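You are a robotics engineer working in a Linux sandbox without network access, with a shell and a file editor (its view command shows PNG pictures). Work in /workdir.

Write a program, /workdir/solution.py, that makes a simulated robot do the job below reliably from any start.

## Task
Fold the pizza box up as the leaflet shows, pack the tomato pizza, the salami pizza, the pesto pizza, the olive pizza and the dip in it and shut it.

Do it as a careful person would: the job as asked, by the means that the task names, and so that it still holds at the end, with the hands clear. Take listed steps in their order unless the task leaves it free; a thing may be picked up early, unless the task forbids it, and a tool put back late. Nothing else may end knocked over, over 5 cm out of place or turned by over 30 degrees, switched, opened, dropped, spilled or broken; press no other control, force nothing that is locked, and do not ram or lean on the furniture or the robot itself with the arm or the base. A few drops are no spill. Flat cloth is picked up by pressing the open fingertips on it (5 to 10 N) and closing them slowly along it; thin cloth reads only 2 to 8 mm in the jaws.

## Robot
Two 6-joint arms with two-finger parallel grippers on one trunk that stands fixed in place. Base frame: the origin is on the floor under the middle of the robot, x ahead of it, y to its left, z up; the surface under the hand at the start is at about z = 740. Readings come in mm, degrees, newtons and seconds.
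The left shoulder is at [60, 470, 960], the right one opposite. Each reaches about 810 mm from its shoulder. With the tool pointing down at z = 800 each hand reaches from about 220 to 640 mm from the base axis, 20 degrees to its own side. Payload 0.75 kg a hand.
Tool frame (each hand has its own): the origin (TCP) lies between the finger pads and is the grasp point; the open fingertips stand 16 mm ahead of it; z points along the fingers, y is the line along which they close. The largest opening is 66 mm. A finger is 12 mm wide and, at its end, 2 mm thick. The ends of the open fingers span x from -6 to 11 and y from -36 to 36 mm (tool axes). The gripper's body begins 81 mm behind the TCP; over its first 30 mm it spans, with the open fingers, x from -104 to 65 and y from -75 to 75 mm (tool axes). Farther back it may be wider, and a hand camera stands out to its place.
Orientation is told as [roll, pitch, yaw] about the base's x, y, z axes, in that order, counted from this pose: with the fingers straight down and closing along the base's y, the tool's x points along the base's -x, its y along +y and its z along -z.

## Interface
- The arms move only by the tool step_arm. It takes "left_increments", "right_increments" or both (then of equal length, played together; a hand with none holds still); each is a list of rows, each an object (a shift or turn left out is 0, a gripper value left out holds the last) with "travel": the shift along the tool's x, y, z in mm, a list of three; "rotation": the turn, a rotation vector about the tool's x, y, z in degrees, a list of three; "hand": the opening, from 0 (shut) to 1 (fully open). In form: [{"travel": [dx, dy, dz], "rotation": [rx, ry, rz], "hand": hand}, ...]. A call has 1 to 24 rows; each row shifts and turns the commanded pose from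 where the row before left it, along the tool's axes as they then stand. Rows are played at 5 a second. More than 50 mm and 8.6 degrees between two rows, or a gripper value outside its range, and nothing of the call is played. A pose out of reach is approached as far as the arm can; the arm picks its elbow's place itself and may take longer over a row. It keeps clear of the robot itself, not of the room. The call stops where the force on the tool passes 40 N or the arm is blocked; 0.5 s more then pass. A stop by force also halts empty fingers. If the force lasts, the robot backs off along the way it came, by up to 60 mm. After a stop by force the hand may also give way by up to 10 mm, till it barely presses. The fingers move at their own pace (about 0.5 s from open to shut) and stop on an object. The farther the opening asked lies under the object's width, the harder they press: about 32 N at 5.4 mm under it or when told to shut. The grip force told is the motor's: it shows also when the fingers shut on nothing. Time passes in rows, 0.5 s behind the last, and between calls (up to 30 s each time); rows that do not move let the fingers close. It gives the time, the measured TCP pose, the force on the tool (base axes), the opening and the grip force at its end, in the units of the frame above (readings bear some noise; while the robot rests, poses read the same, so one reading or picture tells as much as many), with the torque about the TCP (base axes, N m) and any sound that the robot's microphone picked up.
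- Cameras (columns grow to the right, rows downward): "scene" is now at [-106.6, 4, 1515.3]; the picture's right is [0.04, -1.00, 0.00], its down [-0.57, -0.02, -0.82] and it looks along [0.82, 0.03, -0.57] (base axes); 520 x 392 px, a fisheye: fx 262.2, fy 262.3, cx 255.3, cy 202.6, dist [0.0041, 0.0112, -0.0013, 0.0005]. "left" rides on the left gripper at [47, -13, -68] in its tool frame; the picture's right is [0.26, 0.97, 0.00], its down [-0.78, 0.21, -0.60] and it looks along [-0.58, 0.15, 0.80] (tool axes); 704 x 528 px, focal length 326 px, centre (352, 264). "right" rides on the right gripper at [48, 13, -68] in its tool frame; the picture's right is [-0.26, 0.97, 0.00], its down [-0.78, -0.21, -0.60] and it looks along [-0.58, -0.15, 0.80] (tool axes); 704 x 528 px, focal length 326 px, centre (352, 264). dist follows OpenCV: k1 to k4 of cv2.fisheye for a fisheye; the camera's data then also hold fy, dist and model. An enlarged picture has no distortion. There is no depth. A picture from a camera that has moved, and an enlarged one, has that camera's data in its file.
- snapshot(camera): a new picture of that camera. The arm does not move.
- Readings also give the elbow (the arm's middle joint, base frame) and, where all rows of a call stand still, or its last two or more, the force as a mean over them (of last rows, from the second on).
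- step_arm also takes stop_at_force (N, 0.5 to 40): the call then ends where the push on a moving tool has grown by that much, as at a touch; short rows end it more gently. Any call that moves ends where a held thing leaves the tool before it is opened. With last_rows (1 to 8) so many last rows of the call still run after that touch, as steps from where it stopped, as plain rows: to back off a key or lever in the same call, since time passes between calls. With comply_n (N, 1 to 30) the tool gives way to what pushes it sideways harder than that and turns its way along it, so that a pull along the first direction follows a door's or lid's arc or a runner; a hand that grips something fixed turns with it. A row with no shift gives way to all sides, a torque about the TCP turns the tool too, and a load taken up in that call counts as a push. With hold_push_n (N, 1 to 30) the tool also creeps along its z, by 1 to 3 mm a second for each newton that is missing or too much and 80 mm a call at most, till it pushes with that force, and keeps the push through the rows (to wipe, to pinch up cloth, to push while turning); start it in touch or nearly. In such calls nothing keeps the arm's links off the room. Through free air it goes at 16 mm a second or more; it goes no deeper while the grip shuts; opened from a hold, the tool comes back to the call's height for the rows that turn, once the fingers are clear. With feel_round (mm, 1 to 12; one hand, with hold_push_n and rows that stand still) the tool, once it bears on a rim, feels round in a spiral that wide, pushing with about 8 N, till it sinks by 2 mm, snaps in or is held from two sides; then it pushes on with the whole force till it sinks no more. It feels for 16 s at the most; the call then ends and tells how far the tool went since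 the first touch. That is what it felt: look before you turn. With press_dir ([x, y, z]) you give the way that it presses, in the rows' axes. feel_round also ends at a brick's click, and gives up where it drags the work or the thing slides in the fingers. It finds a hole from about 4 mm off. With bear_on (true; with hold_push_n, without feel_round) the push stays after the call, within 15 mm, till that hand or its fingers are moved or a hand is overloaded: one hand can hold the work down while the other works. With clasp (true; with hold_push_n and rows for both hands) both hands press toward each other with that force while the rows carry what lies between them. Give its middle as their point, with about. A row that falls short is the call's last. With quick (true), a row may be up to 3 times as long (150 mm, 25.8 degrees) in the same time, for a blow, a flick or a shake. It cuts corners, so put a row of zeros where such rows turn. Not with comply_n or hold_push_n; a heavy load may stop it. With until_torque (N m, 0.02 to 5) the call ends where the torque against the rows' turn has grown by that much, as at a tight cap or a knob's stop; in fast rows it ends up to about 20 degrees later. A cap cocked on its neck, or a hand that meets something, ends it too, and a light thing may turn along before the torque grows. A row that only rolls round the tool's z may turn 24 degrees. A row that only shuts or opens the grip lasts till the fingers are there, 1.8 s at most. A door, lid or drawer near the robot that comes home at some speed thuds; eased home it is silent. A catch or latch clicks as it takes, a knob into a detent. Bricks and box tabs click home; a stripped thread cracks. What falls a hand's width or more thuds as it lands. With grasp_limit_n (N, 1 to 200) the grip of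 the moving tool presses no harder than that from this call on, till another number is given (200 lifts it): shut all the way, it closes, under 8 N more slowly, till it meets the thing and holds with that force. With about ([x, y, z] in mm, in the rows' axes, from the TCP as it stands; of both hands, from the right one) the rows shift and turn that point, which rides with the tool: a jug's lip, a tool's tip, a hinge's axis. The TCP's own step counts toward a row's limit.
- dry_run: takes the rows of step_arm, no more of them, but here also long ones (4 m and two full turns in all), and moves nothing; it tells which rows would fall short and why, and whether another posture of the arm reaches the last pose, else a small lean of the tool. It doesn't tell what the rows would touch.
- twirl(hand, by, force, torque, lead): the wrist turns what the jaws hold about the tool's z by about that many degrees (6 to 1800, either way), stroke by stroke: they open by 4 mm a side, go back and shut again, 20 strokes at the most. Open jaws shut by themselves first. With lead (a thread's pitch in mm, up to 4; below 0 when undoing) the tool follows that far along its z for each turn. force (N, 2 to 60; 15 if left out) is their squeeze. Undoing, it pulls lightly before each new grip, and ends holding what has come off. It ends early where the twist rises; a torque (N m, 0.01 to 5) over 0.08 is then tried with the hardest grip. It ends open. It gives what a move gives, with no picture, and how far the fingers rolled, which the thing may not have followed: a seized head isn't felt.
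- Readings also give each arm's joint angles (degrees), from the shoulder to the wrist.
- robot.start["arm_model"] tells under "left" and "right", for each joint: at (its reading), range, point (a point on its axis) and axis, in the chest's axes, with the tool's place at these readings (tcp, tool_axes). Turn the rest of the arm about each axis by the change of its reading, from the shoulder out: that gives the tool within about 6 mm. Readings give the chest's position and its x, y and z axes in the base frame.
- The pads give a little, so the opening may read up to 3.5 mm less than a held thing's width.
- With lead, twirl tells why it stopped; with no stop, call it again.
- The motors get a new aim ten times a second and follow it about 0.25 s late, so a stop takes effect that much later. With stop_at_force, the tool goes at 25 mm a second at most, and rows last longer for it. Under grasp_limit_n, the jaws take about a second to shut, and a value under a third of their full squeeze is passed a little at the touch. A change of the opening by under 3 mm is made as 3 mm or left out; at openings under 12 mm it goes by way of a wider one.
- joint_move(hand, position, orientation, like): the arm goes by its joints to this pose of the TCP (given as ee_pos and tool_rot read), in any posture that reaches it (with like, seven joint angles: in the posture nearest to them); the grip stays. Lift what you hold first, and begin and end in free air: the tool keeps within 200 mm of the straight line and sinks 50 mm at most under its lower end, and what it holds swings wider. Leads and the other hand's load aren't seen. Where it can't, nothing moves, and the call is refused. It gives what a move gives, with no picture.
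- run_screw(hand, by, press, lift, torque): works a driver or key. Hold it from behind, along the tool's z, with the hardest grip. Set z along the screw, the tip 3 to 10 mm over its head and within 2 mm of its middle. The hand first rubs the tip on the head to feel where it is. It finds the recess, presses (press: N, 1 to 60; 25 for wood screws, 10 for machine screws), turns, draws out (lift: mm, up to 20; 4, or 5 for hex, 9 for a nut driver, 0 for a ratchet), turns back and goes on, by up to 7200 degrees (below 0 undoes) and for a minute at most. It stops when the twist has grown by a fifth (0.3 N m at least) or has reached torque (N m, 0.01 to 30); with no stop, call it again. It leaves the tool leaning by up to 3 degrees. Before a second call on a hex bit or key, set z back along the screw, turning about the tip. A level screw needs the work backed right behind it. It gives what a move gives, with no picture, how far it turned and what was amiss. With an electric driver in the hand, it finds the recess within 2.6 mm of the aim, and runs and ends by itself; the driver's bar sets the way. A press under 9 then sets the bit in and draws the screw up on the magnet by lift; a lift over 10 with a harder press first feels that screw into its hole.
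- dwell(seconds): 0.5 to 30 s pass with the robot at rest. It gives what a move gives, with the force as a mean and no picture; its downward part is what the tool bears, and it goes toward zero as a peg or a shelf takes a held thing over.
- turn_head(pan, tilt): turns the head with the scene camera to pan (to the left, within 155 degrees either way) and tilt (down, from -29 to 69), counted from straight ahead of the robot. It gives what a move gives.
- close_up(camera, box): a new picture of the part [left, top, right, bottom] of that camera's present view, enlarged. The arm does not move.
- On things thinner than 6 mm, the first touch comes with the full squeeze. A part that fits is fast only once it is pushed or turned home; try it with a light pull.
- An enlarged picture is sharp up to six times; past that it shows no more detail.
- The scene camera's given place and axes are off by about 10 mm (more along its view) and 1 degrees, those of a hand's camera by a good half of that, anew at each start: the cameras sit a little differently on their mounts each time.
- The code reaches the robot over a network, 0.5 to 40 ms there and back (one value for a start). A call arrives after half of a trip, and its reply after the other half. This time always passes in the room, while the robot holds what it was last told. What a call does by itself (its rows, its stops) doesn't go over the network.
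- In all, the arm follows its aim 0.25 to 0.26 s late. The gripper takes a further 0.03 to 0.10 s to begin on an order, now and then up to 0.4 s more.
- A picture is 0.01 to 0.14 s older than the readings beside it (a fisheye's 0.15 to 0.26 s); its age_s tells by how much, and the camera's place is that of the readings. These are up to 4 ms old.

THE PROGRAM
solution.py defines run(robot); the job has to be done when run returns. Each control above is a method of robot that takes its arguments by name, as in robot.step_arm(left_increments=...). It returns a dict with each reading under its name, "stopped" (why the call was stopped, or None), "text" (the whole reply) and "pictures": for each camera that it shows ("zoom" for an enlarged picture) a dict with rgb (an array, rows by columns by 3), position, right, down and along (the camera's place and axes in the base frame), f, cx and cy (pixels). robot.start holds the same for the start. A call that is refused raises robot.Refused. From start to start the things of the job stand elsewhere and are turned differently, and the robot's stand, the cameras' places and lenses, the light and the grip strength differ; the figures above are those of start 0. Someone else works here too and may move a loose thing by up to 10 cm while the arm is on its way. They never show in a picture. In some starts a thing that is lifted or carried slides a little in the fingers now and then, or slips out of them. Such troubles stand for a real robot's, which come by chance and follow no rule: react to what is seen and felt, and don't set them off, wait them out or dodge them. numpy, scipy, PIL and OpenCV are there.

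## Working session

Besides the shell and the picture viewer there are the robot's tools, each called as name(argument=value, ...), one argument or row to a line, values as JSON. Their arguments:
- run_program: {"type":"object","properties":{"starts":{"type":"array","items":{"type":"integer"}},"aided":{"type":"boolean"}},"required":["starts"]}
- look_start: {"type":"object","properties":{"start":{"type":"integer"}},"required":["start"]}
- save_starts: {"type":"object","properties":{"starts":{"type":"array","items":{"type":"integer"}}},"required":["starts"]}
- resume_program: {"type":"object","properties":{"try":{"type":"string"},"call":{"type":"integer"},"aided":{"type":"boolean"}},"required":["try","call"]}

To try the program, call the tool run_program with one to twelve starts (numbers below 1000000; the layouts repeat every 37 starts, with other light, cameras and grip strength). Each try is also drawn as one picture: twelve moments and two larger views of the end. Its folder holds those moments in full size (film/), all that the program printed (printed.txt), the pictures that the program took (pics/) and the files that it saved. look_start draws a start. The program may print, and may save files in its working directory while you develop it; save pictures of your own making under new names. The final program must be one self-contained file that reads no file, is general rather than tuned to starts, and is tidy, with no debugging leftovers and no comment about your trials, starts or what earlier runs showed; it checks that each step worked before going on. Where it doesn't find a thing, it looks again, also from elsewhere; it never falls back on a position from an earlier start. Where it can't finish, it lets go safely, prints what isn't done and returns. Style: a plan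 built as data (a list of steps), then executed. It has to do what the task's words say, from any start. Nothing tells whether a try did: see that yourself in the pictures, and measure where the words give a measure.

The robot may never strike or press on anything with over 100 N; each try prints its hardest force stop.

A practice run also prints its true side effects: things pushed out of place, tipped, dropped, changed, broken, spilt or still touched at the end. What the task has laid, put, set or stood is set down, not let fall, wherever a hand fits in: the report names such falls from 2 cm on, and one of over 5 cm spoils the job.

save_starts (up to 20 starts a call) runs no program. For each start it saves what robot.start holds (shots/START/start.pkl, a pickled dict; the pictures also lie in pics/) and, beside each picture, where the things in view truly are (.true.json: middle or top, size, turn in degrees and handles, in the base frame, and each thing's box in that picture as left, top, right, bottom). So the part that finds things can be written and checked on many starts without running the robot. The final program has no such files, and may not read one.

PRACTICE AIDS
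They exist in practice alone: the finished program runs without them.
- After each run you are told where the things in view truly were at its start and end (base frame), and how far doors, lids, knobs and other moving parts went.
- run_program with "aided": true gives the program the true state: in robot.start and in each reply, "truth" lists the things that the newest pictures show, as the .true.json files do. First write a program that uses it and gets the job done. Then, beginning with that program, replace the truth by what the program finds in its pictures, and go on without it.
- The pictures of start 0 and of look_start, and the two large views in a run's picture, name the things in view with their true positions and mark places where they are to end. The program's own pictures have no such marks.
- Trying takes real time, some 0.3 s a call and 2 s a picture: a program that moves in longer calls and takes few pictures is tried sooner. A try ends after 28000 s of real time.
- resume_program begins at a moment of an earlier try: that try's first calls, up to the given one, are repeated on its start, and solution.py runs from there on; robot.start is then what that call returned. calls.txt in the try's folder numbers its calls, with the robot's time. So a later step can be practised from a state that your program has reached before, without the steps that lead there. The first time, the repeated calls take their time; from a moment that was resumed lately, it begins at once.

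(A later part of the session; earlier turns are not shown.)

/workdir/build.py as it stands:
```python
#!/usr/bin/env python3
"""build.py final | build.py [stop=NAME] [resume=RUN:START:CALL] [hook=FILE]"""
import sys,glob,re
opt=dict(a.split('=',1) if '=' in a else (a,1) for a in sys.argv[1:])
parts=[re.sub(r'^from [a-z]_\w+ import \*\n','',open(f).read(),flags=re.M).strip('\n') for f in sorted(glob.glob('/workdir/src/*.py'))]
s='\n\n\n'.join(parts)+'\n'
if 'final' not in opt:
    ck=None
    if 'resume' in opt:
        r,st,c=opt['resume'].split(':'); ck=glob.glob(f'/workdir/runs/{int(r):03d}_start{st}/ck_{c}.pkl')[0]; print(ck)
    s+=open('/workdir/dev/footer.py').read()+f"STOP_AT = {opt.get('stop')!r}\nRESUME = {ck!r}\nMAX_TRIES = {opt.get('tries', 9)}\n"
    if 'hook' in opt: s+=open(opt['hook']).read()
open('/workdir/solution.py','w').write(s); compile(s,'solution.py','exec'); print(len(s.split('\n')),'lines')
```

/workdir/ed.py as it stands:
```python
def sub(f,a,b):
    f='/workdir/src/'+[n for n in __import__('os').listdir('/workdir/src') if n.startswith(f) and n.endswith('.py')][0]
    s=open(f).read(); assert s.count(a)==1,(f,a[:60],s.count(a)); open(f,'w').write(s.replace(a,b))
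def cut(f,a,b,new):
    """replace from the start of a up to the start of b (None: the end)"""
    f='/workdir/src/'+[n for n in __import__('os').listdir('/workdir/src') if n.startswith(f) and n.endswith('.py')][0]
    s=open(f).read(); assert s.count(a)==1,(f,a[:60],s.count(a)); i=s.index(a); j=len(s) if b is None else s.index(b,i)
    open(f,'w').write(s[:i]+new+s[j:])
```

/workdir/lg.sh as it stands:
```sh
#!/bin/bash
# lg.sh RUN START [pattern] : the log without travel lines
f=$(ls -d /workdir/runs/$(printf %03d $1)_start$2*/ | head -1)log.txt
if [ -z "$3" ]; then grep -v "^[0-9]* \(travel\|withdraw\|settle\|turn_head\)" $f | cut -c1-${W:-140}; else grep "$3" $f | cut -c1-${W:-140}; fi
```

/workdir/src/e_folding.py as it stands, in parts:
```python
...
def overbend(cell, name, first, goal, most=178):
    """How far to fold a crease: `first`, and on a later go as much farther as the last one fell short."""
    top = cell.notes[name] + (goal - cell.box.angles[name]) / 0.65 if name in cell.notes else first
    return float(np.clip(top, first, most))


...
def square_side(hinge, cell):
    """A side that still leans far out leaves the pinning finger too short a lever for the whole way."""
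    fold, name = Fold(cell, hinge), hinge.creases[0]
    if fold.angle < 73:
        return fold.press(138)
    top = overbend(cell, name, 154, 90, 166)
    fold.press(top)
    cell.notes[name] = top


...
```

resume_program(
  try="100_start14",
  call=291,
  aided=true,
)

```text
start 14: the program ran to its end; ended at 587 s after 114 calls; force stops 1, the hardest at 40 N; side effects: none; picture: runs/106_start14/film.png
truly, at the start (base frame, mm): pizza box middle [337.0, 64.0, 741.0], turned 6.0 degrees; tomato pizza middle [620.0, 228.0, 759.0], turned -91.0 degrees; pizza box inside top [337.0, 66.0, 743.0], turned 6.0 degrees; salami pizza middle [614.0, 131.0, 759.0], turned -96.0 degrees; pesto pizza middle [607.0, 33.0, 759.0], turned -92.0 degrees; olive pizza middle [601.0, -65.0, 759.0], turned -97.0 degrees; dip middle [595.0, -156.0, 763.0], turned -94.0 degrees; microphone capsule middle [348.0, -772.0, 763.0], turned -180.0 degrees; microphone dock middle [428.0, -657.0, 755.0], turned -90.0 degrees; capsule holder middle [348.0, -772.0, 748.0], turned -90.0 degrees; slim battery middle [348.0, -539.0, 769.0], turned -180.0 degrees; slim battery middle [348.0, -499.0, 769.0], turned -180.0 degrees; channel ring middle [498.0, -772.0, 744.0], turned -180.0 degrees; pizza box back wall middle [324.0, 180.0, 741.0], turned to -0.0 degrees (shut 90.0, open 0.0); pizza box right back ear middle [435.0, 192.0, 741.0], turned to 0.0 degrees (shut 90.0, open 0.0); cell holder middle [348.0, -487.0, 753.0], turned -90.0 degrees
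truly, at the end (base frame, mm): pizza box middle [390.0, -38.0, 742.0], turned 9.0 degrees; tomato pizza middle [620.0, 228.0, 759.0], turned -91.0 degrees; pizza box inside top [389.0, -36.0, 743.0], turned 9.0 degrees; salami pizza middle [614.0, 131.0, 759.0], turned -96.0 degrees; pesto pizza middle [607.0, 33.0, 759.0], turned -92.0 degrees; olive pizza middle [601.0, -65.0, 759.0], turned -97.0 degrees; dip middle [595.0, -156.0, 763.0], turned -94.0 degrees; battery barrel middle [348.0, -447.0, 783.0], turned -90.0 degrees; pizza box left front ear middle [316.0, -169.0, 766.0], turned to -11.1 degrees (shut 90.0, open 0.0); pizza box inner wall middle [417.0, -209.0, 742.0], turned to 0.1 degrees (shut 90.0, open 0.0); pizza box wall top middle [413.0, -181.0, 742.0], turned to -0.1 degrees (shut 90.0, open 0.0); microphone handle middle [468.0, -457.0, 792.0], turned -90.0 degrees; cell holder middle [348.0, -487.0, 753.0], turned -90.0 degrees; pizza box front wall middle [408.0, -153.0, 742.0], turned to 0.0 degrees (shut 90.0, open 0.0); pizza box lid flap middle [336.0, 293.0, 742.0], turned to 0.3 degrees (shut 90.0, open 0.0); slim battery middle [348.0, -539.0, 769.0], turned -180.0 degrees
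truly, parts that move: pizza box back wall turns from 90 (shut) to 0 (open) degrees: -0 at the start, -0.1 to -0 on the way, -0 at the end; pizza box right back ear turns from 90 (shut) to 0 (open) degrees: 0 at the start, -50.8 to 0 on the way, -23.6 at the end; pizza box right side turns from 90 (shut) to 0 (open) degrees: 135.8 at the start, 67.8 to 152.6 on the way, 90.1 at the end; pizza box right front ear turns from 90 (shut) to 0 (open) degrees: -4.7 at the start, -50.9 to -1.6 on the way, -23.5 at the end; pizza box front wall turns from 90 (shut) to 0 (open) degrees: 0.9 at the start, 0 to 0.9 on the way, 0 at the end; pizza box wall top turns from 90 (shut) to 0 (open) degrees: -0.1 at the start, -0.1 to -0.1 on the way, -0.1 at the end; pizza box left side turns from 90 (shut) to 0 (open) degrees: 65.2 at the start, 65 to 145.4 on the way, 86.4 at the end; pizza box inner wall turns from 90 (shut) to 0 (open) degrees: 0.1 at the start, 0.1 to 0.1 on the way, 0.1 at the end
fold in the far front ear: stop here
calls 394 first not done: fold in the far front ear
```

```bash
cd /workdir && W=130 ./lg.sh 106 14 | grep -v "LOOK\|come_down"
```

```text
281 back_out r:e[-0.1 -3.5 -4.4] F[ 1.  3. -2.] w66.1 g0.1 fs=68 ffe=-2 fbe=-2 ns=65 box390,-46,742,9,0 
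292 ==== ATTEMPT square the far side fs=68 ffe=-2 fbe=-2 ns=65 box390,-46,742,9,0
301 stroke r:e[ 0.5 -1.2 -0.5] F[ 6.  5. 14.] w58.0 g0.1 fs=75 box391,-46,741,9,0 
302 stroke r:e[ 1.1 -1.2  0.1] F[ 4.  2. 15.] w53.6 g0.0 fs=96 
303 stroke r:e[ 1.1 -0.8  0.8] F[-1. -1. 26.] w39.4 g0.1 fs=118 
304 stroke r:e[ 1.1 -1.2 -0.1] F[ 5.  3. 17.] w25.9 g0.0 fs=136 ffe=-5 fbe=-5 
305 hold r:e[ 1.3 -1.3 -0.1] F[ 4.  0. 19.] w25.9 g0.0  
306 hold  
307 let_go r:e[ 0.1  0.  -0. ] F[-3. -4.  7.] w65.9 g0.1 fs=78 ffe=-2 fbe=-2 box380,-45,741,8,0 
308 let_go r:e[ 1.3 -0.6  1.1] F[ 2.  4. -1.] w66.1 g0.1 box380,-45,742,8,0 
313 ==== RESULT 292 square the far side fs=78(78) ffe=-1(-2) fbe=-2(-2)  t72
313 ==== ATTEMPT square the far side fs=78 ffe=-2 fbe=-2 ns=65 box380,-45,742,8,0
319 stroke r:e[ 0.5 -1.3 -0.4] F[ 4.  4. 15.] w56.0 g0.1 fs=86 box381,-45,741,8,0 
320 stroke r:e[ 0.6 -1.3 -0. ] F[ 4.  2. 16.] w49.7 g0.1 fs=108 
321 stroke r:e[ 1.7 -1.2  0.8] F[ 1.  0. 21.] w36.9 g0.1 fs=128 
322 stroke r:e[ 3.5 -0.7  2.4] F[ 1. -4. 22.] w28.1 g6.6 fs=141 ffe=-8 fbe=-8 
323 stroke r:e[ 3.2 -0.7  0.9] F[ 6.  4. 16.] w26.3 g6.8 fs=144 ffe=-14 fbe=-15 
324 hold r:e[ 3.  -0.7  0.7] F[ 4.  2. 17.] w26.1 g6.5 ffe=-16 fbe=-17 
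325 hold fs=147 ffe=-28 fbe=-28 
326 let_go r:e[-1.2  0.  -1.5] F[-4. -5.  6.] w65.9 g0.1 fs=87 ffe=-11 fbe=-11 box378,-45,741,8,0 
327 let_go r:e[-0.5  0.6  0.4] F[ 2.  3. -1.] w66.1 g0.0 box378,-45,742,8,0 
332 ==== RESULT 313 square the far side fs=87(87) ffe=-11(-11) fbe=-11(-11)  t120
332 ==== ATTEMPT square the far side fs=87 ffe=-11 fbe=-11 ns=65 box378,-45,742,8,0
339 stroke r:e[-0.1 -0.9 -0.2] F[ 5.  4. 14.] w49.0 g0.1 fs=93 box379,-45,741,8,0 
340 stroke r:e[-0.2 -0.7 -0. ] F[ 2.  4. 16.] w44.1 g0.1 fs=114 
341 stroke r:e[ 0.1 -0.4  0.5] F[-1. -2. 22.] w34.6 g0.0 fs=133 
342 stroke r:e[2.7 0.3 2.3] F[-0. -3. 22.] w27.0 g5.8 fs=146 ffe=-21 fbe=-21 
343 stroke r:e[3.1 0.4 1.5] F[ 6.  3. 17.] w24.1 g6.8 fs=148 ffe=-26 fbe=-27 
344 hold r:e[3.2 0.3 1.2] F[ 1. -0. 22.] w23.8 g6.1 ffe=-28 fbe=-28 
345 hold fs=153 ffe=-51 fbe=-51 
346 let_go r:e[-2.5 -0.5 -1.7] F[-4. -3.  5.] w65.5 g0.0 fs=90 ffe=-24 fbe=-24 box376,-45,741,8,0 
347 let_go r:e[0.9 0.5 2.3] F[ 2.  3. -2.] w65.5 g0.0 box376,-45,742,8,0 
352 ==== RESULT 332 square the far side fs=90(90) ffe=-24(-24) fbe=-23(-24) ok t169
352 ==== ATTEMPT square the near side fs=90 ffe=-24 fbe=-24 ns=65 box376,-45,742,8,0
359 stroke r:e[-1.1 -1.  -0. ] F[-5. -7. 25.] w57.1 g0.1 ns=68 box375,-45,741,8,0 
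360 stroke r:e[-1.3 -0.8  0.1] F[-6. -8. 24.] w52.0 g0.0 ns=90 
361 stroke r:e[-1.7 -1.3  0.6] F[-7. -6. 26.] w40.0 g0.1 ns=112 
362 stroke r:e[-3.  -1.5  0.3] F[-2. -1. 18.] w24.5 g0.0 ns=129 
363 stroke r:e[-2.6 -1.3  0.1] F[-4. -5. 19.] w21.8 g0.8 ns=134 
364 hold r:e[-2.5 -1.4 -0.1] F[-4. -5. 24.] w21.6 g0.3  
365 hold ns=132 nfe=-1 nbe=-1 
366 let_go r:e[ 0.7  0.  -0.3] F[ 3.  3. -0.] w66.1 g0.0 ns=77 box382,-42,742,8,0 
367 let_go r:e[-0.7  0.   1.2] F[-1.  0. -2.] w66.1 g0.1  
372 ==== RESULT 352 square the near side ns=78(77) nfe=-2(-1) nbe=-2(-1)  t219
372 ==== ATTEMPT square the near side fs=90 ffe=-24 fbe=-24 ns=77 nfe=-1 nbe=-1 box382,-42,742,8,0
381 stroke r:e[-1.2 -1.7 -0.1] F[-4. -6. 24.] w56.0 g0.1 ns=79 
382 stroke r:e[-1.1 -1.7  0.3] F[-6. -7. 25.] w50.9 g0.1 ns=102 
383 stroke r:e[-1.6 -2.1  0.8] F[-7. -8. 27.] w39.4 g0.1 ns=124 
384 stroke r:e[-3.9 -1.8  0.5] F[-1. -1. 20.] w28.3 g1.2 ns=138 nfe=-7 nbe=-7 
385 stroke r:e[-4.  -1.7  0.7] F[-3. -3. 22.] w25.7 g5.2 ns=144 nfe=-20 nbe=-20 
386 hold r:e[-3.9 -1.6  0.6] F[-4. -4. 23.] w25.6 g4.5 nfe=-22 nbe=-22 
387 hold ns=145 nfe=-26 nbe=-26 
388 let_go r:e[ 0.7 -0.9  0.1] F[ 3.  3. -0.] w66.1 g0.1 ns=86 nfe=-11 nbe=-11 box390,-38,741,9,0 
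389 let_go r:e[-1.5  0.5  1.7] F[-0.  0. -2.] w66.1 g0.2 box390,-38,742,9,0 
394 ==== RESULT 372 square the near side ns=87(86) nfe=-11(-11) nbe=-11(-11) ok t273
394 END fs=90 ffe=-24 fbe=-24 ns=86 nfe=-11 nbe=-11 box390,-38,742,9,0
```

```bash
cd /workdir && python3 - <<'EOF'
from ed import *
sub('e', "overbend(cell, name, 154, 90, 166)", "overbend(cell, name, 158, 90, 168)")
EOF
./build.py
```

```text
2306 lines
```

run_program(
  starts=[2,6,8,13,14,15,16,17,18,19],
  aided=true,
)

```text
start 2: the program ran to its end; ended at 1936 s after 1164 calls; force stops 2, the hardest at 41 N; side effects: none; picture: runs/107_start2/film.png
truly, at the start (base frame, mm): pizza box middle [271.0, 4.0, 741.0], turned 1.0 degrees; tomato pizza middle [528.0, 186.0, 759.0], turned -87.0 degrees; pizza box inside top [271.0, 5.0, 743.0], turned 1.0 degrees; salami pizza middle [528.0, 88.0, 759.0], turned -92.0 degrees; pesto pizza middle [527.0, -10.0, 759.0], turned -88.0 degrees; olive pizza middle [527.0, -108.0, 759.0], turned -93.0 degrees; dip middle [527.0, -199.0, 763.0], turned -90.0 degrees; pizza box wall top middle [273.0, -141.0, 741.0], turned to -0.0 degrees (shut 90.0, open 0.0); pizza box front wall middle [273.0, -113.0, 741.0], turned to -0.0 degrees (shut 90.0, open 0.0); pizza box right front ear middle [384.0, -112.0, 741.0], turned to -0.0 degrees (shut 90.0, open 0.0); pizza box inner wall middle [274.0, -169.0, 741.0], turned to 0.0 degrees (shut 90.0, open 0.0); pizza box right side middle [382.0, 6.0, 741.0], turned to 0.0 degrees (shut 90.0, open 0.0); pizza box back wall middle [268.0, 120.0, 741.0], turned to -0.0 degrees (shut 90.0, open 0.0); pizza box right back ear middle [380.0, 122.0, 741.0], turned to 0.0 degrees (shut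 90.0, open 0.0); pizza box right lid wing middle [368.0, 237.0, 741.0], turned to 0.0 degrees (shut 90.0, open 0.0); pizza box lid middle [266.0, 232.0, 741.0], turned to 0.0 degrees (shut 90.0, open 0.0)
truly, at the end (base frame, mm): pizza box middle [345.0, -67.0, 741.0], turned 3.0 degrees; tomato pizza middle [393.0, -27.0, 752.0], turned -78.0 degrees; pizza box inside top [345.0, -65.0, 743.0], turned 3.0 degrees; salami pizza middle [293.0, -36.0, 752.0], turned -95.0 degrees; pesto pizza middle [393.0, -100.0, 752.0], turned -85.0 degrees; olive pizza middle [301.0, -110.0, 752.0], turned -86.0 degrees; dip middle [341.0, -60.0, 756.0], turned -55.0 degrees; battery barrel middle [298.0, -397.0, 783.0], turned -90.0 degrees; microphone handle middle [418.0, -407.0, 792.0], turned -90.0 degrees; pizza box wall top middle [351.0, -155.0, 792.0], turned to 83.3 degrees (shut 90.0, open 0.0); cell holder middle [298.0, -437.0, 753.0], turned -90.0 degrees; pizza box front wall middle [351.0, -159.0, 767.0], turned to 89.5 degrees (shut 90.0, open 0.0); pizza box left front ear middle [293.0, -159.0, 767.0], turned to 89.6 degrees (shut 90.0, open 0.0); pizza box inner wall middle [351.0, -151.0, 768.0], turned to 95.8 degrees (shut 90.0, open 0.0); pizza box left side middle [259.0, -72.0, 767.0], turned to 89.5 degrees (shut 90.0, open 0.0); pizza box right side middle [432.0, -62.0, 767.0], turned to 89.4 degrees (shut 90.0, open 0.0)
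truly, parts that move: pizza box wall top turns from 90 (shut) to 0 (open) degrees: -0 at the start, -0.1 to 85.1 on the way, 83.3 at the end; pizza box front wall turns from 90 (shut) to 0 (open) degrees: -0 at the start, -0.1 to 90.6 on the way, 89.5 at the end; pizza box right front ear turns from 90 (shut) to 0 (open) degrees: -0 at the start, -44.7 to 152.5 on the way, 89.6 at the end; pizza box inner wall turns from 90 (shut) to 0 (open) degrees: 0 at the start, 0 to 126.8 on the way, 95.8 at the end; pizza box right side turns from 90 (shut) to 0 (open) degrees: 0 at the start, 0 to 150.8 on the way, 89.4 at the end; pizza box back wall turns from 90 (shut) to 0 (open) degrees: -0 at the start, -0 to 90.6 on the way, 85.6 at the end; pizza box right back ear turns from 90 (shut) to 0 (open) degrees: 0 at the start, -44.7 to 152.5 on the way, 89.5 at the end; pizza box right lid wing turns from 90 (shut) to 0 (open) degrees: 0 at the start, -0.7 to 148.5 on the way, 87.8 at the end
raise the near side: stopped in row 4 (right hand): the force on the tool passed its limit at 41 N (the readings are from after the stop); the commanded pose is now the measured one
shut the box: the flap does not go in
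shut the box: stopped in row 5 (left hand): the force on the tool passed its limit at 40 N (the readings are from after the stop); the commanded pose is now the measured one
calls 1164 first not done: shut the box

start 6: the program ran to its end; ended at 1834 s after 1099 calls; force stops 0; side effects: none; picture: runs/107_start6/film.png
truly, at the start (base frame, mm): pizza box middle [316.0, -44.0, 741.0], turned 19.0 degrees; tomato pizza middle [569.0, 228.0, 759.0], turned -92.0 degrees; pizza box inside top [315.0, -42.0, 743.0], turned 19.0 degrees; salami pizza middle [560.0, 130.0, 759.0], turned -97.0 degrees; pesto pizza middle [551.0, 32.0, 759.0], turned -93.0 degrees; olive pizza middle [542.0, -65.0, 759.0], turned -98.0 degrees; dip middle [534.0, -156.0, 763.0], turned -95.0 degrees; pizza box right back ear middle [382.0, 103.0, 741.0], turned to 0.0 degrees (shut 90.0, open 0.0); pizza box right lid wing middle [335.0, 208.0, 741.0], turned to 0.0 degrees (shut 90.0, open 0.0); pizza box back wall middle [277.0, 66.0, 741.0], turned to -0.0 degrees (shut 90.0, open 0.0); pizza box lid middle [240.0, 171.0, 741.0], turned to 0.0 degrees (shut 90.0, open 0.0); pizza box right side middle [421.0, -7.0, 741.0], turned to 0.0 degrees (shut 90.0, open 0.0); pizza box front wall middle [355.0, -154.0, 741.0], turned to -0.0 degrees (shut 90.0, open 0.0); pizza box lid flap middle [204.0, 272.0, 741.0], turned to 0.0 degrees (shut 90.0, open 0.0); pizza box wall top middle [364.0, -181.0, 741.0], turned to -0.0 degrees (shut 90.0, open 0.0); pizza box inner wall middle [373.0, -207.0, 741.0], turned to 0.0 degrees (shut 90.0, open 0.0)
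truly, at the end (base frame, mm): pizza box middle [344.0, -59.0, 741.0], turned 1.0 degrees; battery barrel middle [298.0, -447.0, 783.0], turned -90.0 degrees; pizza box wall top middle [346.0, -148.0, 792.0], turned to 83.0 degrees (shut 90.0, open 0.0); microphone handle middle [418.0, -457.0, 792.0], turned -90.0 degrees; pizza box front wall middle [346.0, -151.0, 767.0], turned to 89.5 degrees (shut 90.0, open 0.0); pizza box inner wall middle [346.0, -144.0, 768.0], turned to 96.2 degrees (shut 90.0, open 0.0); pizza box left front ear middle [289.0, -149.0, 767.0], turned to 89.6 degrees (shut 90.0, open 0.0); pizza box lid flap middle [346.0, -141.0, 766.0], turned to 88.7 degrees (shut 90.0, open 0.0); slim battery middle [298.0, -499.0, 769.0], turned 180.0 degrees; cell holder middle [298.0, -487.0, 753.0], turned -90.0 degrees; slim battery middle [298.0, -539.0, 769.0], turned 180.0 degrees; pizza box lid middle [344.0, -54.0, 789.0], turned to 91.6 degrees (shut 90.0, open 0.0); pizza box left lid wing middle [264.0, -58.0, 769.0], turned to 95.6 degrees (shut 90.0, open 0.0); pizza box left side middle [258.0, -61.0, 767.0], turned to 90.0 degrees (shut 90.0, open 0.0); pizza box right lid wing middle [427.0, -56.0, 769.0], turned to 87.9 degrees (shut 90.0, open 0.0); six-sided ring middle [448.0, -542.0, 744.0], turned -90.0 degrees
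truly, parts that move: pizza box right back ear turns from 90 (shut) to 0 (open) degrees: 0 at the start, -28.7 to 152.7 on the way, 89.8 at the end; pizza box right lid wing turns from 90 (shut) to 0 (open) degrees: 0 at the start, 0 to 156.6 on the way, 87.9 at the end; pizza box back wall turns from 90 (shut) to 0 (open) degrees: -0 at the start, -0 to 90.6 on the way, 90.1 at the end; pizza box lid turns from 90 (shut) to 0 (open) degrees: 0 at the start, -1.1 to 91.6 on the way, 91.6 at the end; pizza box right side turns from 90 (shut) to 0 (open) degrees: 0 at the start, 0 to 148.5 on the way, 89.1 at the end; pizza box front wall turns from 90 (shut) to 0 (open) degrees: -0 at the start, -0.1 to 90.5 on the way, 89.5 at the end; pizza box lid flap turns from 90 (shut) to 0 (open) degrees: 0 at the start, 0 to 125.4 on the way, 88.7 at the end; pizza box wall top turns from 90 (shut) to 0 (open) degrees: -0 at the start, -0.1 to 83.7 on the way, 83 at the end
shut the box: the flap does not go in
calls 1099 first not done: None

start 8: the program ran to its end; ended at 1733 s after 1015 calls; force stops 1, the hardest at 44 N; side effects: none; picture: runs/107_start8/film.png
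truly, at the start (base frame, mm): pizza box middle [348.0, -74.0, 741.0], turned -21.0 degrees; tomato pizza middle [605.0, 129.0, 759.0], turned -95.0 degrees; pizza box inside top [348.0, -73.0, 743.0], turned -21.0 degrees; salami pizza middle [592.0, 32.0, 759.0], turned -100.0 degrees; pesto pizza middle [579.0, -65.0, 759.0], turned -96.0 degrees; olive pizza middle [566.0, -162.0, 759.0], turned -101.0 degrees; dip middle [554.0, -252.0, 763.0], turned -98.0 degrees; pizza box lid middle [429.0, 139.0, 741.0], turned to 0.0 degrees (shut 90.0, open 0.0); pizza box left lid wing middle [335.0, 178.0, 741.0], turned to 0.0 degrees (shut 90.0, open 0.0); pizza box back wall middle [389.0, 35.0, 741.0], turned to -0.0 degrees (shut 90.0, open 0.0); pizza box left back ear middle [285.0, 74.0, 741.0], turned to 0.0 degrees (shut 90.0, open 0.0); pizza box lid flap middle [467.0, 239.0, 741.0], turned to 0.0 degrees (shut 90.0, open 0.0); pizza box right lid wing middle [525.0, 106.0, 741.0], turned to 0.0 degrees (shut 90.0, open 0.0); microphone handle middle [468.0, -457.0, 792.0], turned -90.0 degrees; pizza box right front ear middle [410.0, -224.0, 741.0], turned to -0.0 degrees (shut 90.0, open 0.0); battery barrel middle [348.0, -447.0, 783.0], turned -90.0 degrees
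truly, at the end (base frame, mm): pizza box middle [350.0, -67.0, 741.0], turned 2.0 degrees; battery barrel middle [348.0, -447.0, 783.0], turned -90.0 degrees; pizza box wall top middle [352.0, -156.0, 792.0], turned to 81.5 degrees (shut 90.0, open 0.0); pizza box front wall middle [352.0, -159.0, 767.0], turned to 89.5 degrees (shut 90.0, open 0.0); pizza box left front ear middle [295.0, -157.0, 767.0], turned to 89.6 degrees (shut 90.0, open 0.0); pizza box inner wall middle [352.0, -152.0, 768.0], turned to 97.6 degrees (shut 90.0, open 0.0); pizza box lid flap middle [352.0, -147.0, 768.0], turned to 86.3 degrees (shut 90.0, open 0.0); microphone handle middle [468.0, -457.0, 792.0], turned -90.0 degrees; cell holder middle [348.0, -487.0, 753.0], turned -90.0 degrees; pizza box lid middle [349.0, -60.0, 790.0], turned to 93.5 degrees (shut 90.0, open 0.0); pizza box left side middle [263.0, -69.0, 767.0], turned to 89.5 degrees (shut 90.0, open 0.0); pizza box left lid wing middle [268.0, -65.0, 770.0], turned to 92.5 degrees (shut 90.0, open 0.0); pizza box right lid wing middle [428.0, -61.0, 771.0], turned to 101.8 degrees (shut 90.0, open 0.0); pizza box right side middle [436.0, -65.0, 767.0], turned to 89.8 degrees (shut 90.0, open 0.0); six-sided ring middle [498.0, -542.0, 744.0], turned -90.0 degrees; pizza box left back ear middle [289.0, 20.0, 767.0], turned to 89.4 degrees (shut 90.0, open 0.0)
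truly, parts that move: pizza box lid turns from 90 (shut) to 0 (open) degrees: 0 at the start, -1.1 to 93.5 on the way, 93.5 at the end; pizza box left lid wing turns from 90 (shut) to 0 (open) degrees: 0 at the start, 0 to 155 on the way, 92.5 at the end; pizza box back wall turns from 90 (shut) to 0 (open) degrees: -0 at the start, -0 to 90.6 on the way, 87.6 at the end; pizza box left back ear turns from 90 (shut) to 0 (open) degrees: 0 at the start, -39.9 to 151.5 on the way, 89.4 at the end; pizza box lid flap turns from 90 (shut) to 0 (open) degrees: 0 at the start, 0 to 131.3 on the way, 86.3 at the end; pizza box right lid wing turns from 90 (shut) to 0 (open) degrees: 0 at the start, -0.1 to 172 on the way, 101.8 at the end; pizza box right front ear turns from 90 (shut) to 0 (open) degrees: -0 at the start, -32.7 to 151.7 on the way, 89.6 at the end; pizza box inner wall turns from 90 (shut) to 0 (open) degrees: 0 at the start, 0 to 125.1 on the way, 97.6 at the end
raise the near side: stopped in row 2 (right hand): the force on the tool passed its limit at 44 N (the readings are from after the stop); the commanded pose is now the measured one
shut the box: the flap does not go in
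calls 1015 first not done: None

start 13: the program ran to its end; ended at 1730 s after 1022 calls; force stops 0; side effects: none; picture: runs/107_start13/film.png
truly, at the start (base frame, mm): pizza box middle [386.0, -163.0, 741.0], turned -9.0 degrees; tomato pizza middle [588.0, 207.0, 759.0], turned -87.0 degrees; pizza box inside top [386.0, -161.0, 743.0], turned -9.0 degrees; salami pizza middle [587.0, 109.0, 759.0], turned -92.0 degrees; pesto pizza middle [587.0, 11.0, 759.0], turned -88.0 degrees; olive pizza middle [587.0, -87.0, 759.0], turned -93.0 degrees; dip middle [587.0, -178.0, 763.0], turned -90.0 degrees; pizza box front wall middle [368.0, -278.0, 741.0], turned to -0.0 degrees (shut 90.0, open 0.0); pizza box left side middle [275.0, -146.0, 741.0], turned to 0.0 degrees (shut 90.0, open 0.0); pizza box wall top middle [364.0, -306.0, 741.0], turned to -0.0 degrees (shut 90.0, open 0.0); pizza box right side middle [496.0, -179.0, 741.0], turned to 0.0 degrees (shut 90.0, open 0.0); pizza box left front ear middle [258.0, -262.0, 741.0], turned to -0.0 degrees (shut 90.0, open 0.0); pizza box inner wall middle [360.0, -334.0, 741.0], turned to 0.0 degrees (shut 90.0, open 0.0); pizza box right front ear middle [478.0, -295.0, 741.0], turned to -0.0 degrees (shut 90.0, open 0.0); pizza box back wall middle [403.0, -47.0, 741.0], turned to -0.0 degrees (shut 90.0, open 0.0); pizza box left back ear middle [293.0, -31.0, 741.0], turned to 0.0 degrees (shut 90.0, open 0.0)
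truly, at the end (base frame, mm): pizza box middle [349.0, -68.0, 741.0], turned 0.0 degrees; pizza box wall top middle [349.0, -157.0, 792.0], turned to 84.1 degrees (shut 90.0, open 0.0); pizza box front wall middle [349.0, -160.0, 767.0], turned to 89.5 degrees (shut 90.0, open 0.0); pizza box left front ear middle [292.0, -157.0, 767.0], turned to 89.6 degrees (shut 90.0, open 0.0); pizza box inner wall middle [349.0, -153.0, 768.0], turned to 95.1 degrees (shut 90.0, open 0.0); pizza box lid flap middle [349.0, -149.0, 764.0], turned to 85.5 degrees (shut 90.0, open 0.0); battery barrel middle [348.0, -497.0, 783.0], turned -90.0 degrees; microphone handle middle [468.0, -507.0, 792.0], turned -90.0 degrees; cell holder middle [348.0, -537.0, 753.0], turned -90.0 degrees; pizza box lid middle [349.0, -62.0, 788.0], turned to 94.3 degrees (shut 90.0, open 0.0); pizza box left side middle [262.0, -69.0, 767.0], turned to 89.6 degrees (shut 90.0, open 0.0); pizza box left lid wing middle [266.0, -64.0, 769.0], turned to 89.5 degrees (shut 90.0, open 0.0); pizza box right side middle [435.0, -68.0, 767.0], turned to 89.6 degrees (shut 90.0, open 0.0); pizza box right lid wing middle [430.0, -64.0, 769.0], turned to 92.4 degrees (shut 90.0, open 0.0); slim battery middle [348.0, -589.0, 769.0], turned 180.0 degrees; pizza box left back ear middle [290.0, 20.0, 767.0], turned to 89.7 degrees (shut 90.0, open 0.0)
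truly, parts that move: pizza box front wall turns from 90 (shut) to 0 (open) degrees: -0 at the start, -0.1 to 90.5 on the way, 89.5 at the end; pizza box left side turns from 90 (shut) to 0 (open) degrees: 0 at the start, 0 to 146.3 on the way, 89.6 at the end; pizza box wall top turns from 90 (shut) to 0 (open) degrees: -0 at the start, -0.1 to 84.3 on the way, 84.1 at the end; pizza box right side turns from 90 (shut) to 0 (open) degrees: 0 at the start, 0 to 149 on the way, 89.6 at the end; pizza box left front ear turns from 90 (shut) to 0 (open) degrees: -0 at the start, -27.9 to 152.6 on the way, 89.6 at the end; pizza box inner wall turns from 90 (shut) to 0 (open) degrees: 0 at the start, 0 to 123.1 on the way, 95.1 at the end; pizza box right front ear turns from 90 (shut) to 0 (open) degrees: -0 at the start, -36.8 to 152.1 on the way, 89.6 at the end; pizza box back wall turns from 90 (shut) to 0 (open) degrees: -0 at the start, -0.2 to 90.6 on the way, 87.9 at the end
shut the box: the flap does not go in
calls 1022 first not done: None

start 14: the program ran to its end; ended at 2021 s after 1175 calls; force stops 2, the hardest at 42 N; side effects: none; picture: runs/107_start14/film.png
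truly, at the start (base frame, mm): pizza box middle [337.0, 64.0, 741.0], turned 6.0 degrees; tomato pizza middle [620.0, 228.0, 759.0], turned -91.0 degrees; pizza box inside top [337.0, 66.0, 743.0], turned 6.0 degrees; salami pizza middle [614.0, 131.0, 759.0], turned -96.0 degrees; pesto pizza middle [607.0, 33.0, 759.0], turned -92.0 degrees; olive pizza middle [601.0, -65.0, 759.0], turned -97.0 degrees; dip middle [595.0, -156.0, 763.0], turned -94.0 degrees; microphone capsule middle [348.0, -772.0, 763.0], turned -180.0 degrees; microphone dock middle [428.0, -657.0, 755.0], turned -90.0 degrees; capsule holder middle [348.0, -772.0, 748.0], turned -90.0 degrees; slim battery middle [348.0, -539.0, 769.0], turned -180.0 degrees; slim battery middle [348.0, -499.0, 769.0], turned -180.0 degrees; channel ring middle [498.0, -772.0, 744.0], turned -180.0 degrees; pizza box back wall middle [324.0, 180.0, 741.0], turned to -0.0 degrees (shut 90.0, open 0.0); pizza box right back ear middle [435.0, 192.0, 741.0], turned to 0.0 degrees (shut 90.0, open 0.0); cell holder middle [348.0, -487.0, 753.0], turned -90.0 degrees
truly, at the end (base frame, mm): pizza box middle [299.0, 147.0, 741.0], turned -22.0 degrees; tomato pizza middle [351.0, 164.0, 752.0], turned -116.0 degrees; pizza box inside top [300.0, 148.0, 743.0], turned -22.0 degrees; salami pizza middle [262.0, 197.0, 752.0], turned -109.0 degrees; pesto pizza middle [323.0, 83.0, 752.0], turned -112.0 degrees; olive pizza middle [234.0, 119.0, 752.0], turned -112.0 degrees; dip middle [274.0, 93.0, 756.0], turned -86.0 degrees; pizza box lid flap middle [342.0, 251.0, 955.0], turned to 82.2 degrees (shut 90.0, open 0.0); pizza box left lid wing middle [266.0, 278.0, 870.0], turned to 94.9 degrees (shut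 90.0, open 0.0); pizza box lid middle [348.0, 266.0, 865.0], turned to 39.1 degrees (shut 90.0, open 0.0); battery barrel middle [348.0, -447.0, 783.0], turned -90.0 degrees; pizza box right lid wing middle [415.0, 218.0, 870.0], turned to 94.7 degrees (shut 90.0, open 0.0); microphone handle middle [468.0, -457.0, 792.0], turned -90.0 degrees; slim battery middle [348.0, -499.0, 769.0], turned -180.0 degrees; cell holder middle [348.0, -487.0, 753.0], turned -90.0 degrees; pizza box left back ear middle [278.0, 251.0, 767.0], turned to 88.6 degrees (shut 90.0, open 0.0)
truly, parts that move: pizza box back wall turns from 90 (shut) to 0 (open) degrees: -0 at the start, -0.1 to 90.6 on the way, 48.2 at the end; pizza box right back ear turns from 90 (shut) to 0 (open) degrees: 0 at the start, -33.3 to 152.1 on the way, 89.3 at the end; pizza box lid flap turns from 90 (shut) to 0 (open) degrees: -0 at the start, -0 to 139.1 on the way, 82.2 at the end; pizza box lid turns from 90 (shut) to 0 (open) degrees: -0 at the start, -1.1 to 69.6 on the way, 39.1 at the end; pizza box left lid wing turns from 90 (shut) to 0 (open) degrees: 0 at the start, 0 to 159.9 on the way, 94.9 at the end; pizza box right lid wing turns from 90 (shut) to 0 (open) degrees: 0 at the start, 0 to 165.7 on the way, 94.7 at the end; pizza box left back ear turns from 90 (shut) to 0 (open) degrees: 0 at the start, -49.1 to 151.9 on the way, 88.6 at the end; pizza box left side turns from 90 (shut) to 0 (open) degrees: 0 at the start, 0 to 152 on the way, 88.8 at the end
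raise the near side: stopped in row 4 (right hand): the force on the tool passed its limit at 42 N (the readings are from after the stop); the commanded pose is now the measured one
raise the near side: stopped in row 4 (right hand): the force on the tool passed its limit at 42 N (the readings are from after the stop); the commanded pose is now the measured one
shut the box: the flap does not go in
shut the box: the flap does not go in
shut the box: the flap does not go in
shut the box: the box is not to be seen
calls 1175 first not done: shut the box

start 15: the program ran to its end; ended at 1701 s after 972 calls; force stops 1, the hardest at 40 N; side effects: none; picture: runs/107_start15/film.png
truly, at the start (base frame, mm): pizza box middle [290.0, 2.0, 741.0], turned 19.0 degrees; tomato pizza middle [511.0, 230.0, 759.0], turned -80.0 degrees; pizza box inside top [290.0, 4.0, 743.0], turned 19.0 degrees; salami pizza middle [523.0, 132.0, 759.0], turned -85.0 degrees; pesto pizza middle [535.0, 35.0, 759.0], turned -81.0 degrees; olive pizza middle [547.0, -62.0, 759.0], turned -86.0 degrees; dip middle [558.0, -152.0, 763.0], turned -83.0 degrees; pizza box wall top middle [338.0, -135.0, 741.0], turned to -0.0 degrees (shut 90.0, open 0.0); pizza box front wall middle [329.0, -108.0, 741.0], turned to -0.0 degrees (shut 90.0, open 0.0); pizza box inner wall middle [348.0, -161.0, 741.0], turned to -0.0 degrees (shut 90.0, open 0.0); pizza box right lid wing middle [309.0, 254.0, 741.0], turned to 0.0 degrees (shut 90.0, open 0.0); pizza box right back ear middle [357.0, 149.0, 741.0], turned to 0.0 degrees (shut 90.0, open 0.0); pizza box left front ear middle [224.0, -146.0, 741.0], turned to -0.0 degrees (shut 90.0, open 0.0); pizza box right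 front ear middle [434.0, -72.0, 741.0], turned to -0.0 degrees (shut 90.0, open 0.0); pizza box left side middle [185.0, -35.0, 741.0], turned to 0.0 degrees (shut 90.0, open 0.0); pizza box right side middle [395.0, 39.0, 741.0], turned to 0.0 degrees (shut 90.0, open 0.0)
truly, at the end (base frame, mm): pizza box middle [346.0, -69.0, 741.0], turned 2.0 degrees; salami pizza middle [300.0, -16.0, 752.0], turned -88.0 degrees; battery barrel middle [298.0, -397.0, 783.0], turned -90.0 degrees; microphone handle middle [418.0, -407.0, 792.0], turned -90.0 degrees; pizza box wall top middle [348.0, -158.0, 792.0], turned to 82.4 degrees (shut 90.0, open 0.0); cell holder middle [298.0, -437.0, 753.0], turned -90.0 degrees; pizza box front wall middle [348.0, -161.0, 767.0], turned to 89.5 degrees (shut 90.0, open 0.0); pizza box left front ear middle [291.0, -159.0, 767.0], turned to 89.6 degrees (shut 90.0, open 0.0); pizza box inner wall middle [348.0, -154.0, 768.0], turned to 96.7 degrees (shut 90.0, open 0.0); pizza box lid flap middle [348.0, -150.0, 764.0], turned to 87.7 degrees (shut 90.0, open 0.0); pizza box lid middle [346.0, -64.0, 788.0], turned to 92.5 degrees (shut 90.0, open 0.0); six-sided ring middle [448.0, -492.0, 744.0], turned -90.0 degrees; pizza box left side middle [259.0, -71.0, 767.0], turned to 89.5 degrees (shut 90.0, open 0.0); pizza box left lid wing middle [265.0, -69.0, 769.0], turned to 93.4 degrees (shut 90.0, open 0.0); pizza box right lid wing middle [428.0, -64.0, 769.0], turned to 89.8 degrees (shut 90.0, open 0.0); pizza box right side middle [433.0, -67.0, 767.0], turned to 89.5 degrees (shut 90.0, open 0.0)
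truly, parts that move: pizza box wall top turns from 90 (shut) to 0 (open) degrees: -0 at the start, -0.2 to 82.7 on the way, 82.4 at the end; pizza box front wall turns from 90 (shut) to 0 (open) degrees: -0 at the start, -0.1 to 90.6 on the way, 89.5 at the end; pizza box inner wall turns from 90 (shut) to 0 (open) degrees: -0 at the start, -0 to 124.8 on the way, 96.7 at the end; pizza box right lid wing turns from 90 (shut) to 0 (open) degrees: 0 at the start, 0 to 156.2 on the way, 89.8 at the end; pizza box right back ear turns from 90 (shut) to 0 (open) degrees: 0 at the start, -45.8 to 152.7 on the way, 90 at the end; pizza box left front ear turns from 90 (shut) to 0 (open) degrees: -0 at the start, -46.9 to 151.9 on the way, 89.6 at the end; pizza box right front ear turns from 90 (shut) to 0 (open) degrees: -0 at the start, -45.8 to 151.3 on the way, 89.6 at the end; pizza box left side turns from 90 (shut) to 0 (open) degrees: 0 at the start, 0 to 151.4 on the way, 89.5 at the end
raise the far side: stopped in row 3 (right hand): the force on the tool passed its limit at 40 N (the readings are from after the stop); the commanded pose is now the measured one
shut the box: the flap does not go in
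calls 972 first not done: None

start 16: the program ran to its end; ended at 1863 s after 1054 calls; force stops 0; side effects: none; picture: runs/107_start16/film.png
truly, at the start (base frame, mm): pizza box middle [290.0, -12.0, 741.0], turned 28.0 degrees; tomato pizza middle [542.0, 204.0, 759.0], turned -90.0 degrees; pizza box inside top [290.0, -11.0, 743.0], turned 28.0 degrees; salami pizza middle [537.0, 106.0, 759.0], turned -95.0 degrees; pesto pizza middle [532.0, 8.0, 759.0], turned -91.0 degrees; olive pizza middle [526.0, -90.0, 759.0], turned -96.0 degrees; dip middle [521.0, -181.0, 763.0], turned -93.0 degrees; pizza box front wall middle [345.0, -115.0, 741.0], turned to -0.0 degrees (shut 90.0, open 0.0); pizza box right back ear middle [334.0, 143.0, 741.0], turned to 0.0 degrees (shut 90.0, open 0.0); pizza box left front ear middle [247.0, -168.0, 741.0], turned to -0.0 degrees (shut 90.0, open 0.0); pizza box left side middle [192.0, -65.0, 741.0], turned to 0.0 degrees (shut 90.0, open 0.0); pizza box wall top middle [359.0, -140.0, 741.0], turned to -0.0 degrees (shut 90.0, open 0.0); pizza box inner wall middle [372.0, -165.0, 741.0], turned to -0.0 degrees (shut 90.0, open 0.0); pizza box back wall middle [235.0, 91.0, 741.0], turned to -0.0 degrees (shut 90.0, open 0.0); pizza box right lid wing middle [271.0, 240.0, 741.0], turned to 0.0 degrees (shut 90.0, open 0.0); pizza box right side middle [389.0, 41.0, 741.0], turned to -0.0 degrees (shut 90.0, open 0.0)
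truly, at the end (base frame, mm): pizza box middle [304.0, 177.0, 741.0], turned -29.0 degrees; tomato pizza middle [370.0, 195.0, 752.0], turned -125.0 degrees; pizza box inside top [304.0, 179.0, 743.0], turned -29.0 degrees; salami pizza middle [289.0, 242.0, 752.0], turned -118.0 degrees; pesto pizza middle [318.0, 117.0, 752.0], turned -121.0 degrees; olive pizza middle [240.0, 157.0, 752.0], turned -117.0 degrees; dip middle [298.0, 173.0, 756.0], turned -62.0 degrees; pizza box lid flap middle [360.0, 277.0, 958.0], turned to 74.6 degrees (shut 90.0, open 0.0); pizza box left lid wing middle [288.0, 313.0, 870.0], turned to 94.4 degrees (shut 90.0, open 0.0); pizza box lid middle [367.0, 290.0, 866.0], turned to 38.3 degrees (shut 90.0, open 0.0); battery barrel middle [298.0, -397.0, 783.0], turned -90.0 degrees; microphone handle middle [418.0, -407.0, 792.0], turned -90.0 degrees; pizza box right lid wing middle [428.0, 233.0, 870.0], turned to 94.1 degrees (shut 90.0, open 0.0); slim battery middle [298.0, -449.0, 769.0], turned 180.0 degrees; cell holder middle [298.0, -437.0, 753.0], turned -90.0 degrees; slim battery middle [298.0, -489.0, 769.0], turned 180.0 degrees
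truly, parts that move: pizza box front wall turns from 90 (shut) to 0 (open) degrees: -0 at the start, -0.1 to 90.6 on the way, 89.4 at the end; pizza box right back ear turns from 90 (shut) to 0 (open) degrees: 0 at the start, -30.3 to 151.8 on the way, 88 at the end; pizza box left front ear turns from 90 (shut) to 0 (open) degrees: -0 at the start, -47.8 to 151.9 on the way, 89.6 at the end; pizza box left side turns from 90 (shut) to 0 (open) degrees: 0 at the start, 0 to 151.5 on the way, 90 at the end; pizza box wall top turns from 90 (shut) to 0 (open) degrees: -0 at the start, -0.1 to 97.2 on the way, 85.8 at the end; pizza box inner wall turns from 90 (shut) to 0 (open) degrees: -0 at the start, -0 to 106.8 on the way, 93.4 at the end; pizza box back wall turns from 90 (shut) to 0 (open) degrees: -0 at the start, -0 to 90.6 on the way, 48.6 at the end; pizza box right lid wing turns from 90 (shut) to 0 (open) degrees: 0 at the start, 0 to 160.7 on the way, 94.1 at the end
shut the box: the flap does not go in
shut the box: the box is not to be seen
calls 1054 first not done: shut the box

start 17: the program ran to its end; ended at 1673 s after 954 calls; force stops 0; side effects: none; picture: runs/107_start17/film.png
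truly, at the start (base frame, mm): pizza box middle [311.0, -78.0, 741.0], turned -11.0 degrees; tomato pizza middle [540.0, 71.0, 759.0], turned -86.0 degrees; pizza box inside top [311.0, -76.0, 743.0], turned -11.0 degrees; salami pizza middle [542.0, -27.0, 759.0], turned -91.0 degrees; pesto pizza middle [543.0, -125.0, 759.0], turned -87.0 degrees; olive pizza middle [544.0, -223.0, 759.0], turned -92.0 degrees; dip middle [545.0, -314.0, 763.0], turned -89.0 degrees; pizza box back wall middle [334.0, 37.0, 741.0], turned to -0.0 degrees (shut 90.0, open 0.0); pizza box lid middle [356.0, 146.0, 741.0], turned to 0.0 degrees (shut 90.0, open 0.0); pizza box left back ear middle [225.0, 58.0, 741.0], turned to 0.0 degrees (shut 90.0, open 0.0); pizza box left lid wing middle [257.0, 169.0, 741.0], turned to 0.0 degrees (shut 90.0, open 0.0); pizza box right lid wing middle [456.0, 130.0, 741.0], turned to 0.0 degrees (shut 90.0, open 0.0); pizza box right back ear middle [443.0, 15.0, 741.0], turned to 0.0 degrees (shut 90.0, open 0.0); pizza box lid flap middle [377.0, 251.0, 741.0], turned to 0.0 degrees (shut 90.0, open 0.0); microphone handle middle [418.0, -557.0, 792.0], turned -90.0 degrees; pizza box left side middle [202.0, -56.0, 741.0], turned to 0.0 degrees (shut 90.0, open 0.0)
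truly, at the end (base frame, mm): pizza box middle [334.0, -62.0, 741.0], turned 2.0 degrees; pizza box wall top middle [337.0, -150.0, 792.0], turned to 84.1 degrees (shut 90.0, open 0.0); pizza box front wall middle [337.0, -154.0, 767.0], turned to 89.5 degrees (shut 90.0, open 0.0); pizza box left front ear middle [280.0, -152.0, 767.0], turned to 89.6 degrees (shut 90.0, open 0.0); pizza box inner wall middle [337.0, -146.0, 768.0], turned to 95.0 degrees (shut 90.0, open 0.0); pizza box lid flap middle [337.0, -142.0, 772.0], turned to 87.4 degrees (shut 90.0, open 0.0); battery barrel middle [298.0, -547.0, 783.0], turned -90.0 degrees; pizza box lid middle [334.0, -55.0, 792.0], turned to 92.2 degrees (shut 90.0, open 0.0); microphone handle middle [418.0, -557.0, 792.0], turned -90.0 degrees; pizza box left lid wing middle [251.0, -61.0, 772.0], turned to 87.9 degrees (shut 90.0, open 0.0); pizza box left side middle [248.0, -64.0, 767.0], turned to 89.7 degrees (shut 90.0, open 0.0); pizza box right lid wing middle [414.0, -56.0, 773.0], turned to 96.3 degrees (shut 90.0, open 0.0); pizza box right side middle [421.0, -59.0, 767.0], turned to 89.8 degrees (shut 90.0, open 0.0); cell holder middle [298.0, -587.0, 753.0], turned -90.0 degrees; slim battery middle [298.0, -599.0, 769.0], turned 180.0 degrees; serving board middle [555.0, -119.0, 745.0], turned -90.0 degrees
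truly, parts that move: pizza box back wall turns from 90 (shut) to 0 (open) degrees: -0 at the start, -0 to 90.6 on the way, 87.5 at the end; pizza box lid turns from 90 (shut) to 0 (open) degrees: 0 at the start, -1.4 to 92.3 on the way, 92.2 at the end; pizza box left back ear turns from 90 (shut) to 0 (open) degrees: 0 at the start, -69.8 to 152 on the way, 89.6 at the end; pizza box left lid wing turns from 90 (shut) to 0 (open) degrees: 0 at the start, 0 to 155.3 on the way, 87.9 at the end; pizza box right lid wing turns from 90 (shut) to 0 (open) degrees: 0 at the start, -0.2 to 172 on the way, 96.3 at the end; pizza box right back ear turns from 90 (shut) to 0 (open) degrees: 0 at the start, -28.1 to 152.8 on the way, 89.7 at the end; pizza box lid flap turns from 90 (shut) to 0 (open) degrees: 0 at the start, 0 to 131.7 on the way, 87.4 at the end; pizza box left side turns from 90 (shut) to 0 (open) degrees: 0 at the start, 0 to 158.2 on the way, 89.7 at the end
shut the box: the flap does not go in
calls 954 first not done: None

start 18: the program ran to its end; ended at 1870 s after 1094 calls; force stops 2, the hardest at 45 N; side effects: none; picture: runs/107_start18/film.png
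truly, at the start (base frame, mm): pizza box middle [325.0, -169.0, 741.0], turned 18.0 degrees; tomato pizza middle [518.0, 46.0, 759.0], turned -83.0 degrees; pizza box inside top [324.0, -167.0, 743.0], turned 18.0 degrees; salami pizza middle [525.0, -52.0, 759.0], turned -88.0 degrees; pesto pizza middle [532.0, -150.0, 759.0], turned -84.0 degrees; olive pizza middle [539.0, -247.0, 759.0], turned -89.0 degrees; dip middle [546.0, -338.0, 763.0], turned -86.0 degrees; pizza box inner wall middle [379.0, -334.0, 741.0], turned to 0.0 degrees (shut 90.0, open 0.0); pizza box wall top middle [370.0, -307.0, 741.0], turned to -0.0 degrees (shut 90.0, open 0.0); pizza box front wall middle [361.0, -280.0, 741.0], turned to -0.0 degrees (shut 90.0, open 0.0); pizza box left front ear middle [255.0, -315.0, 741.0], turned to -0.0 degrees (shut 90.0, open 0.0); pizza box right front ear middle [467.0, -246.0, 741.0], turned to -0.0 degrees (shut 90.0, open 0.0); battery barrel middle [298.0, -547.0, 783.0], turned -90.0 degrees; microphone handle middle [418.0, -557.0, 792.0], turned -90.0 degrees; pizza box left side middle [219.0, -204.0, 741.0], turned to 0.0 degrees (shut 90.0, open 0.0); pizza box right side middle [431.0, -134.0, 741.0], turned to 0.0 degrees (shut 90.0, open 0.0)
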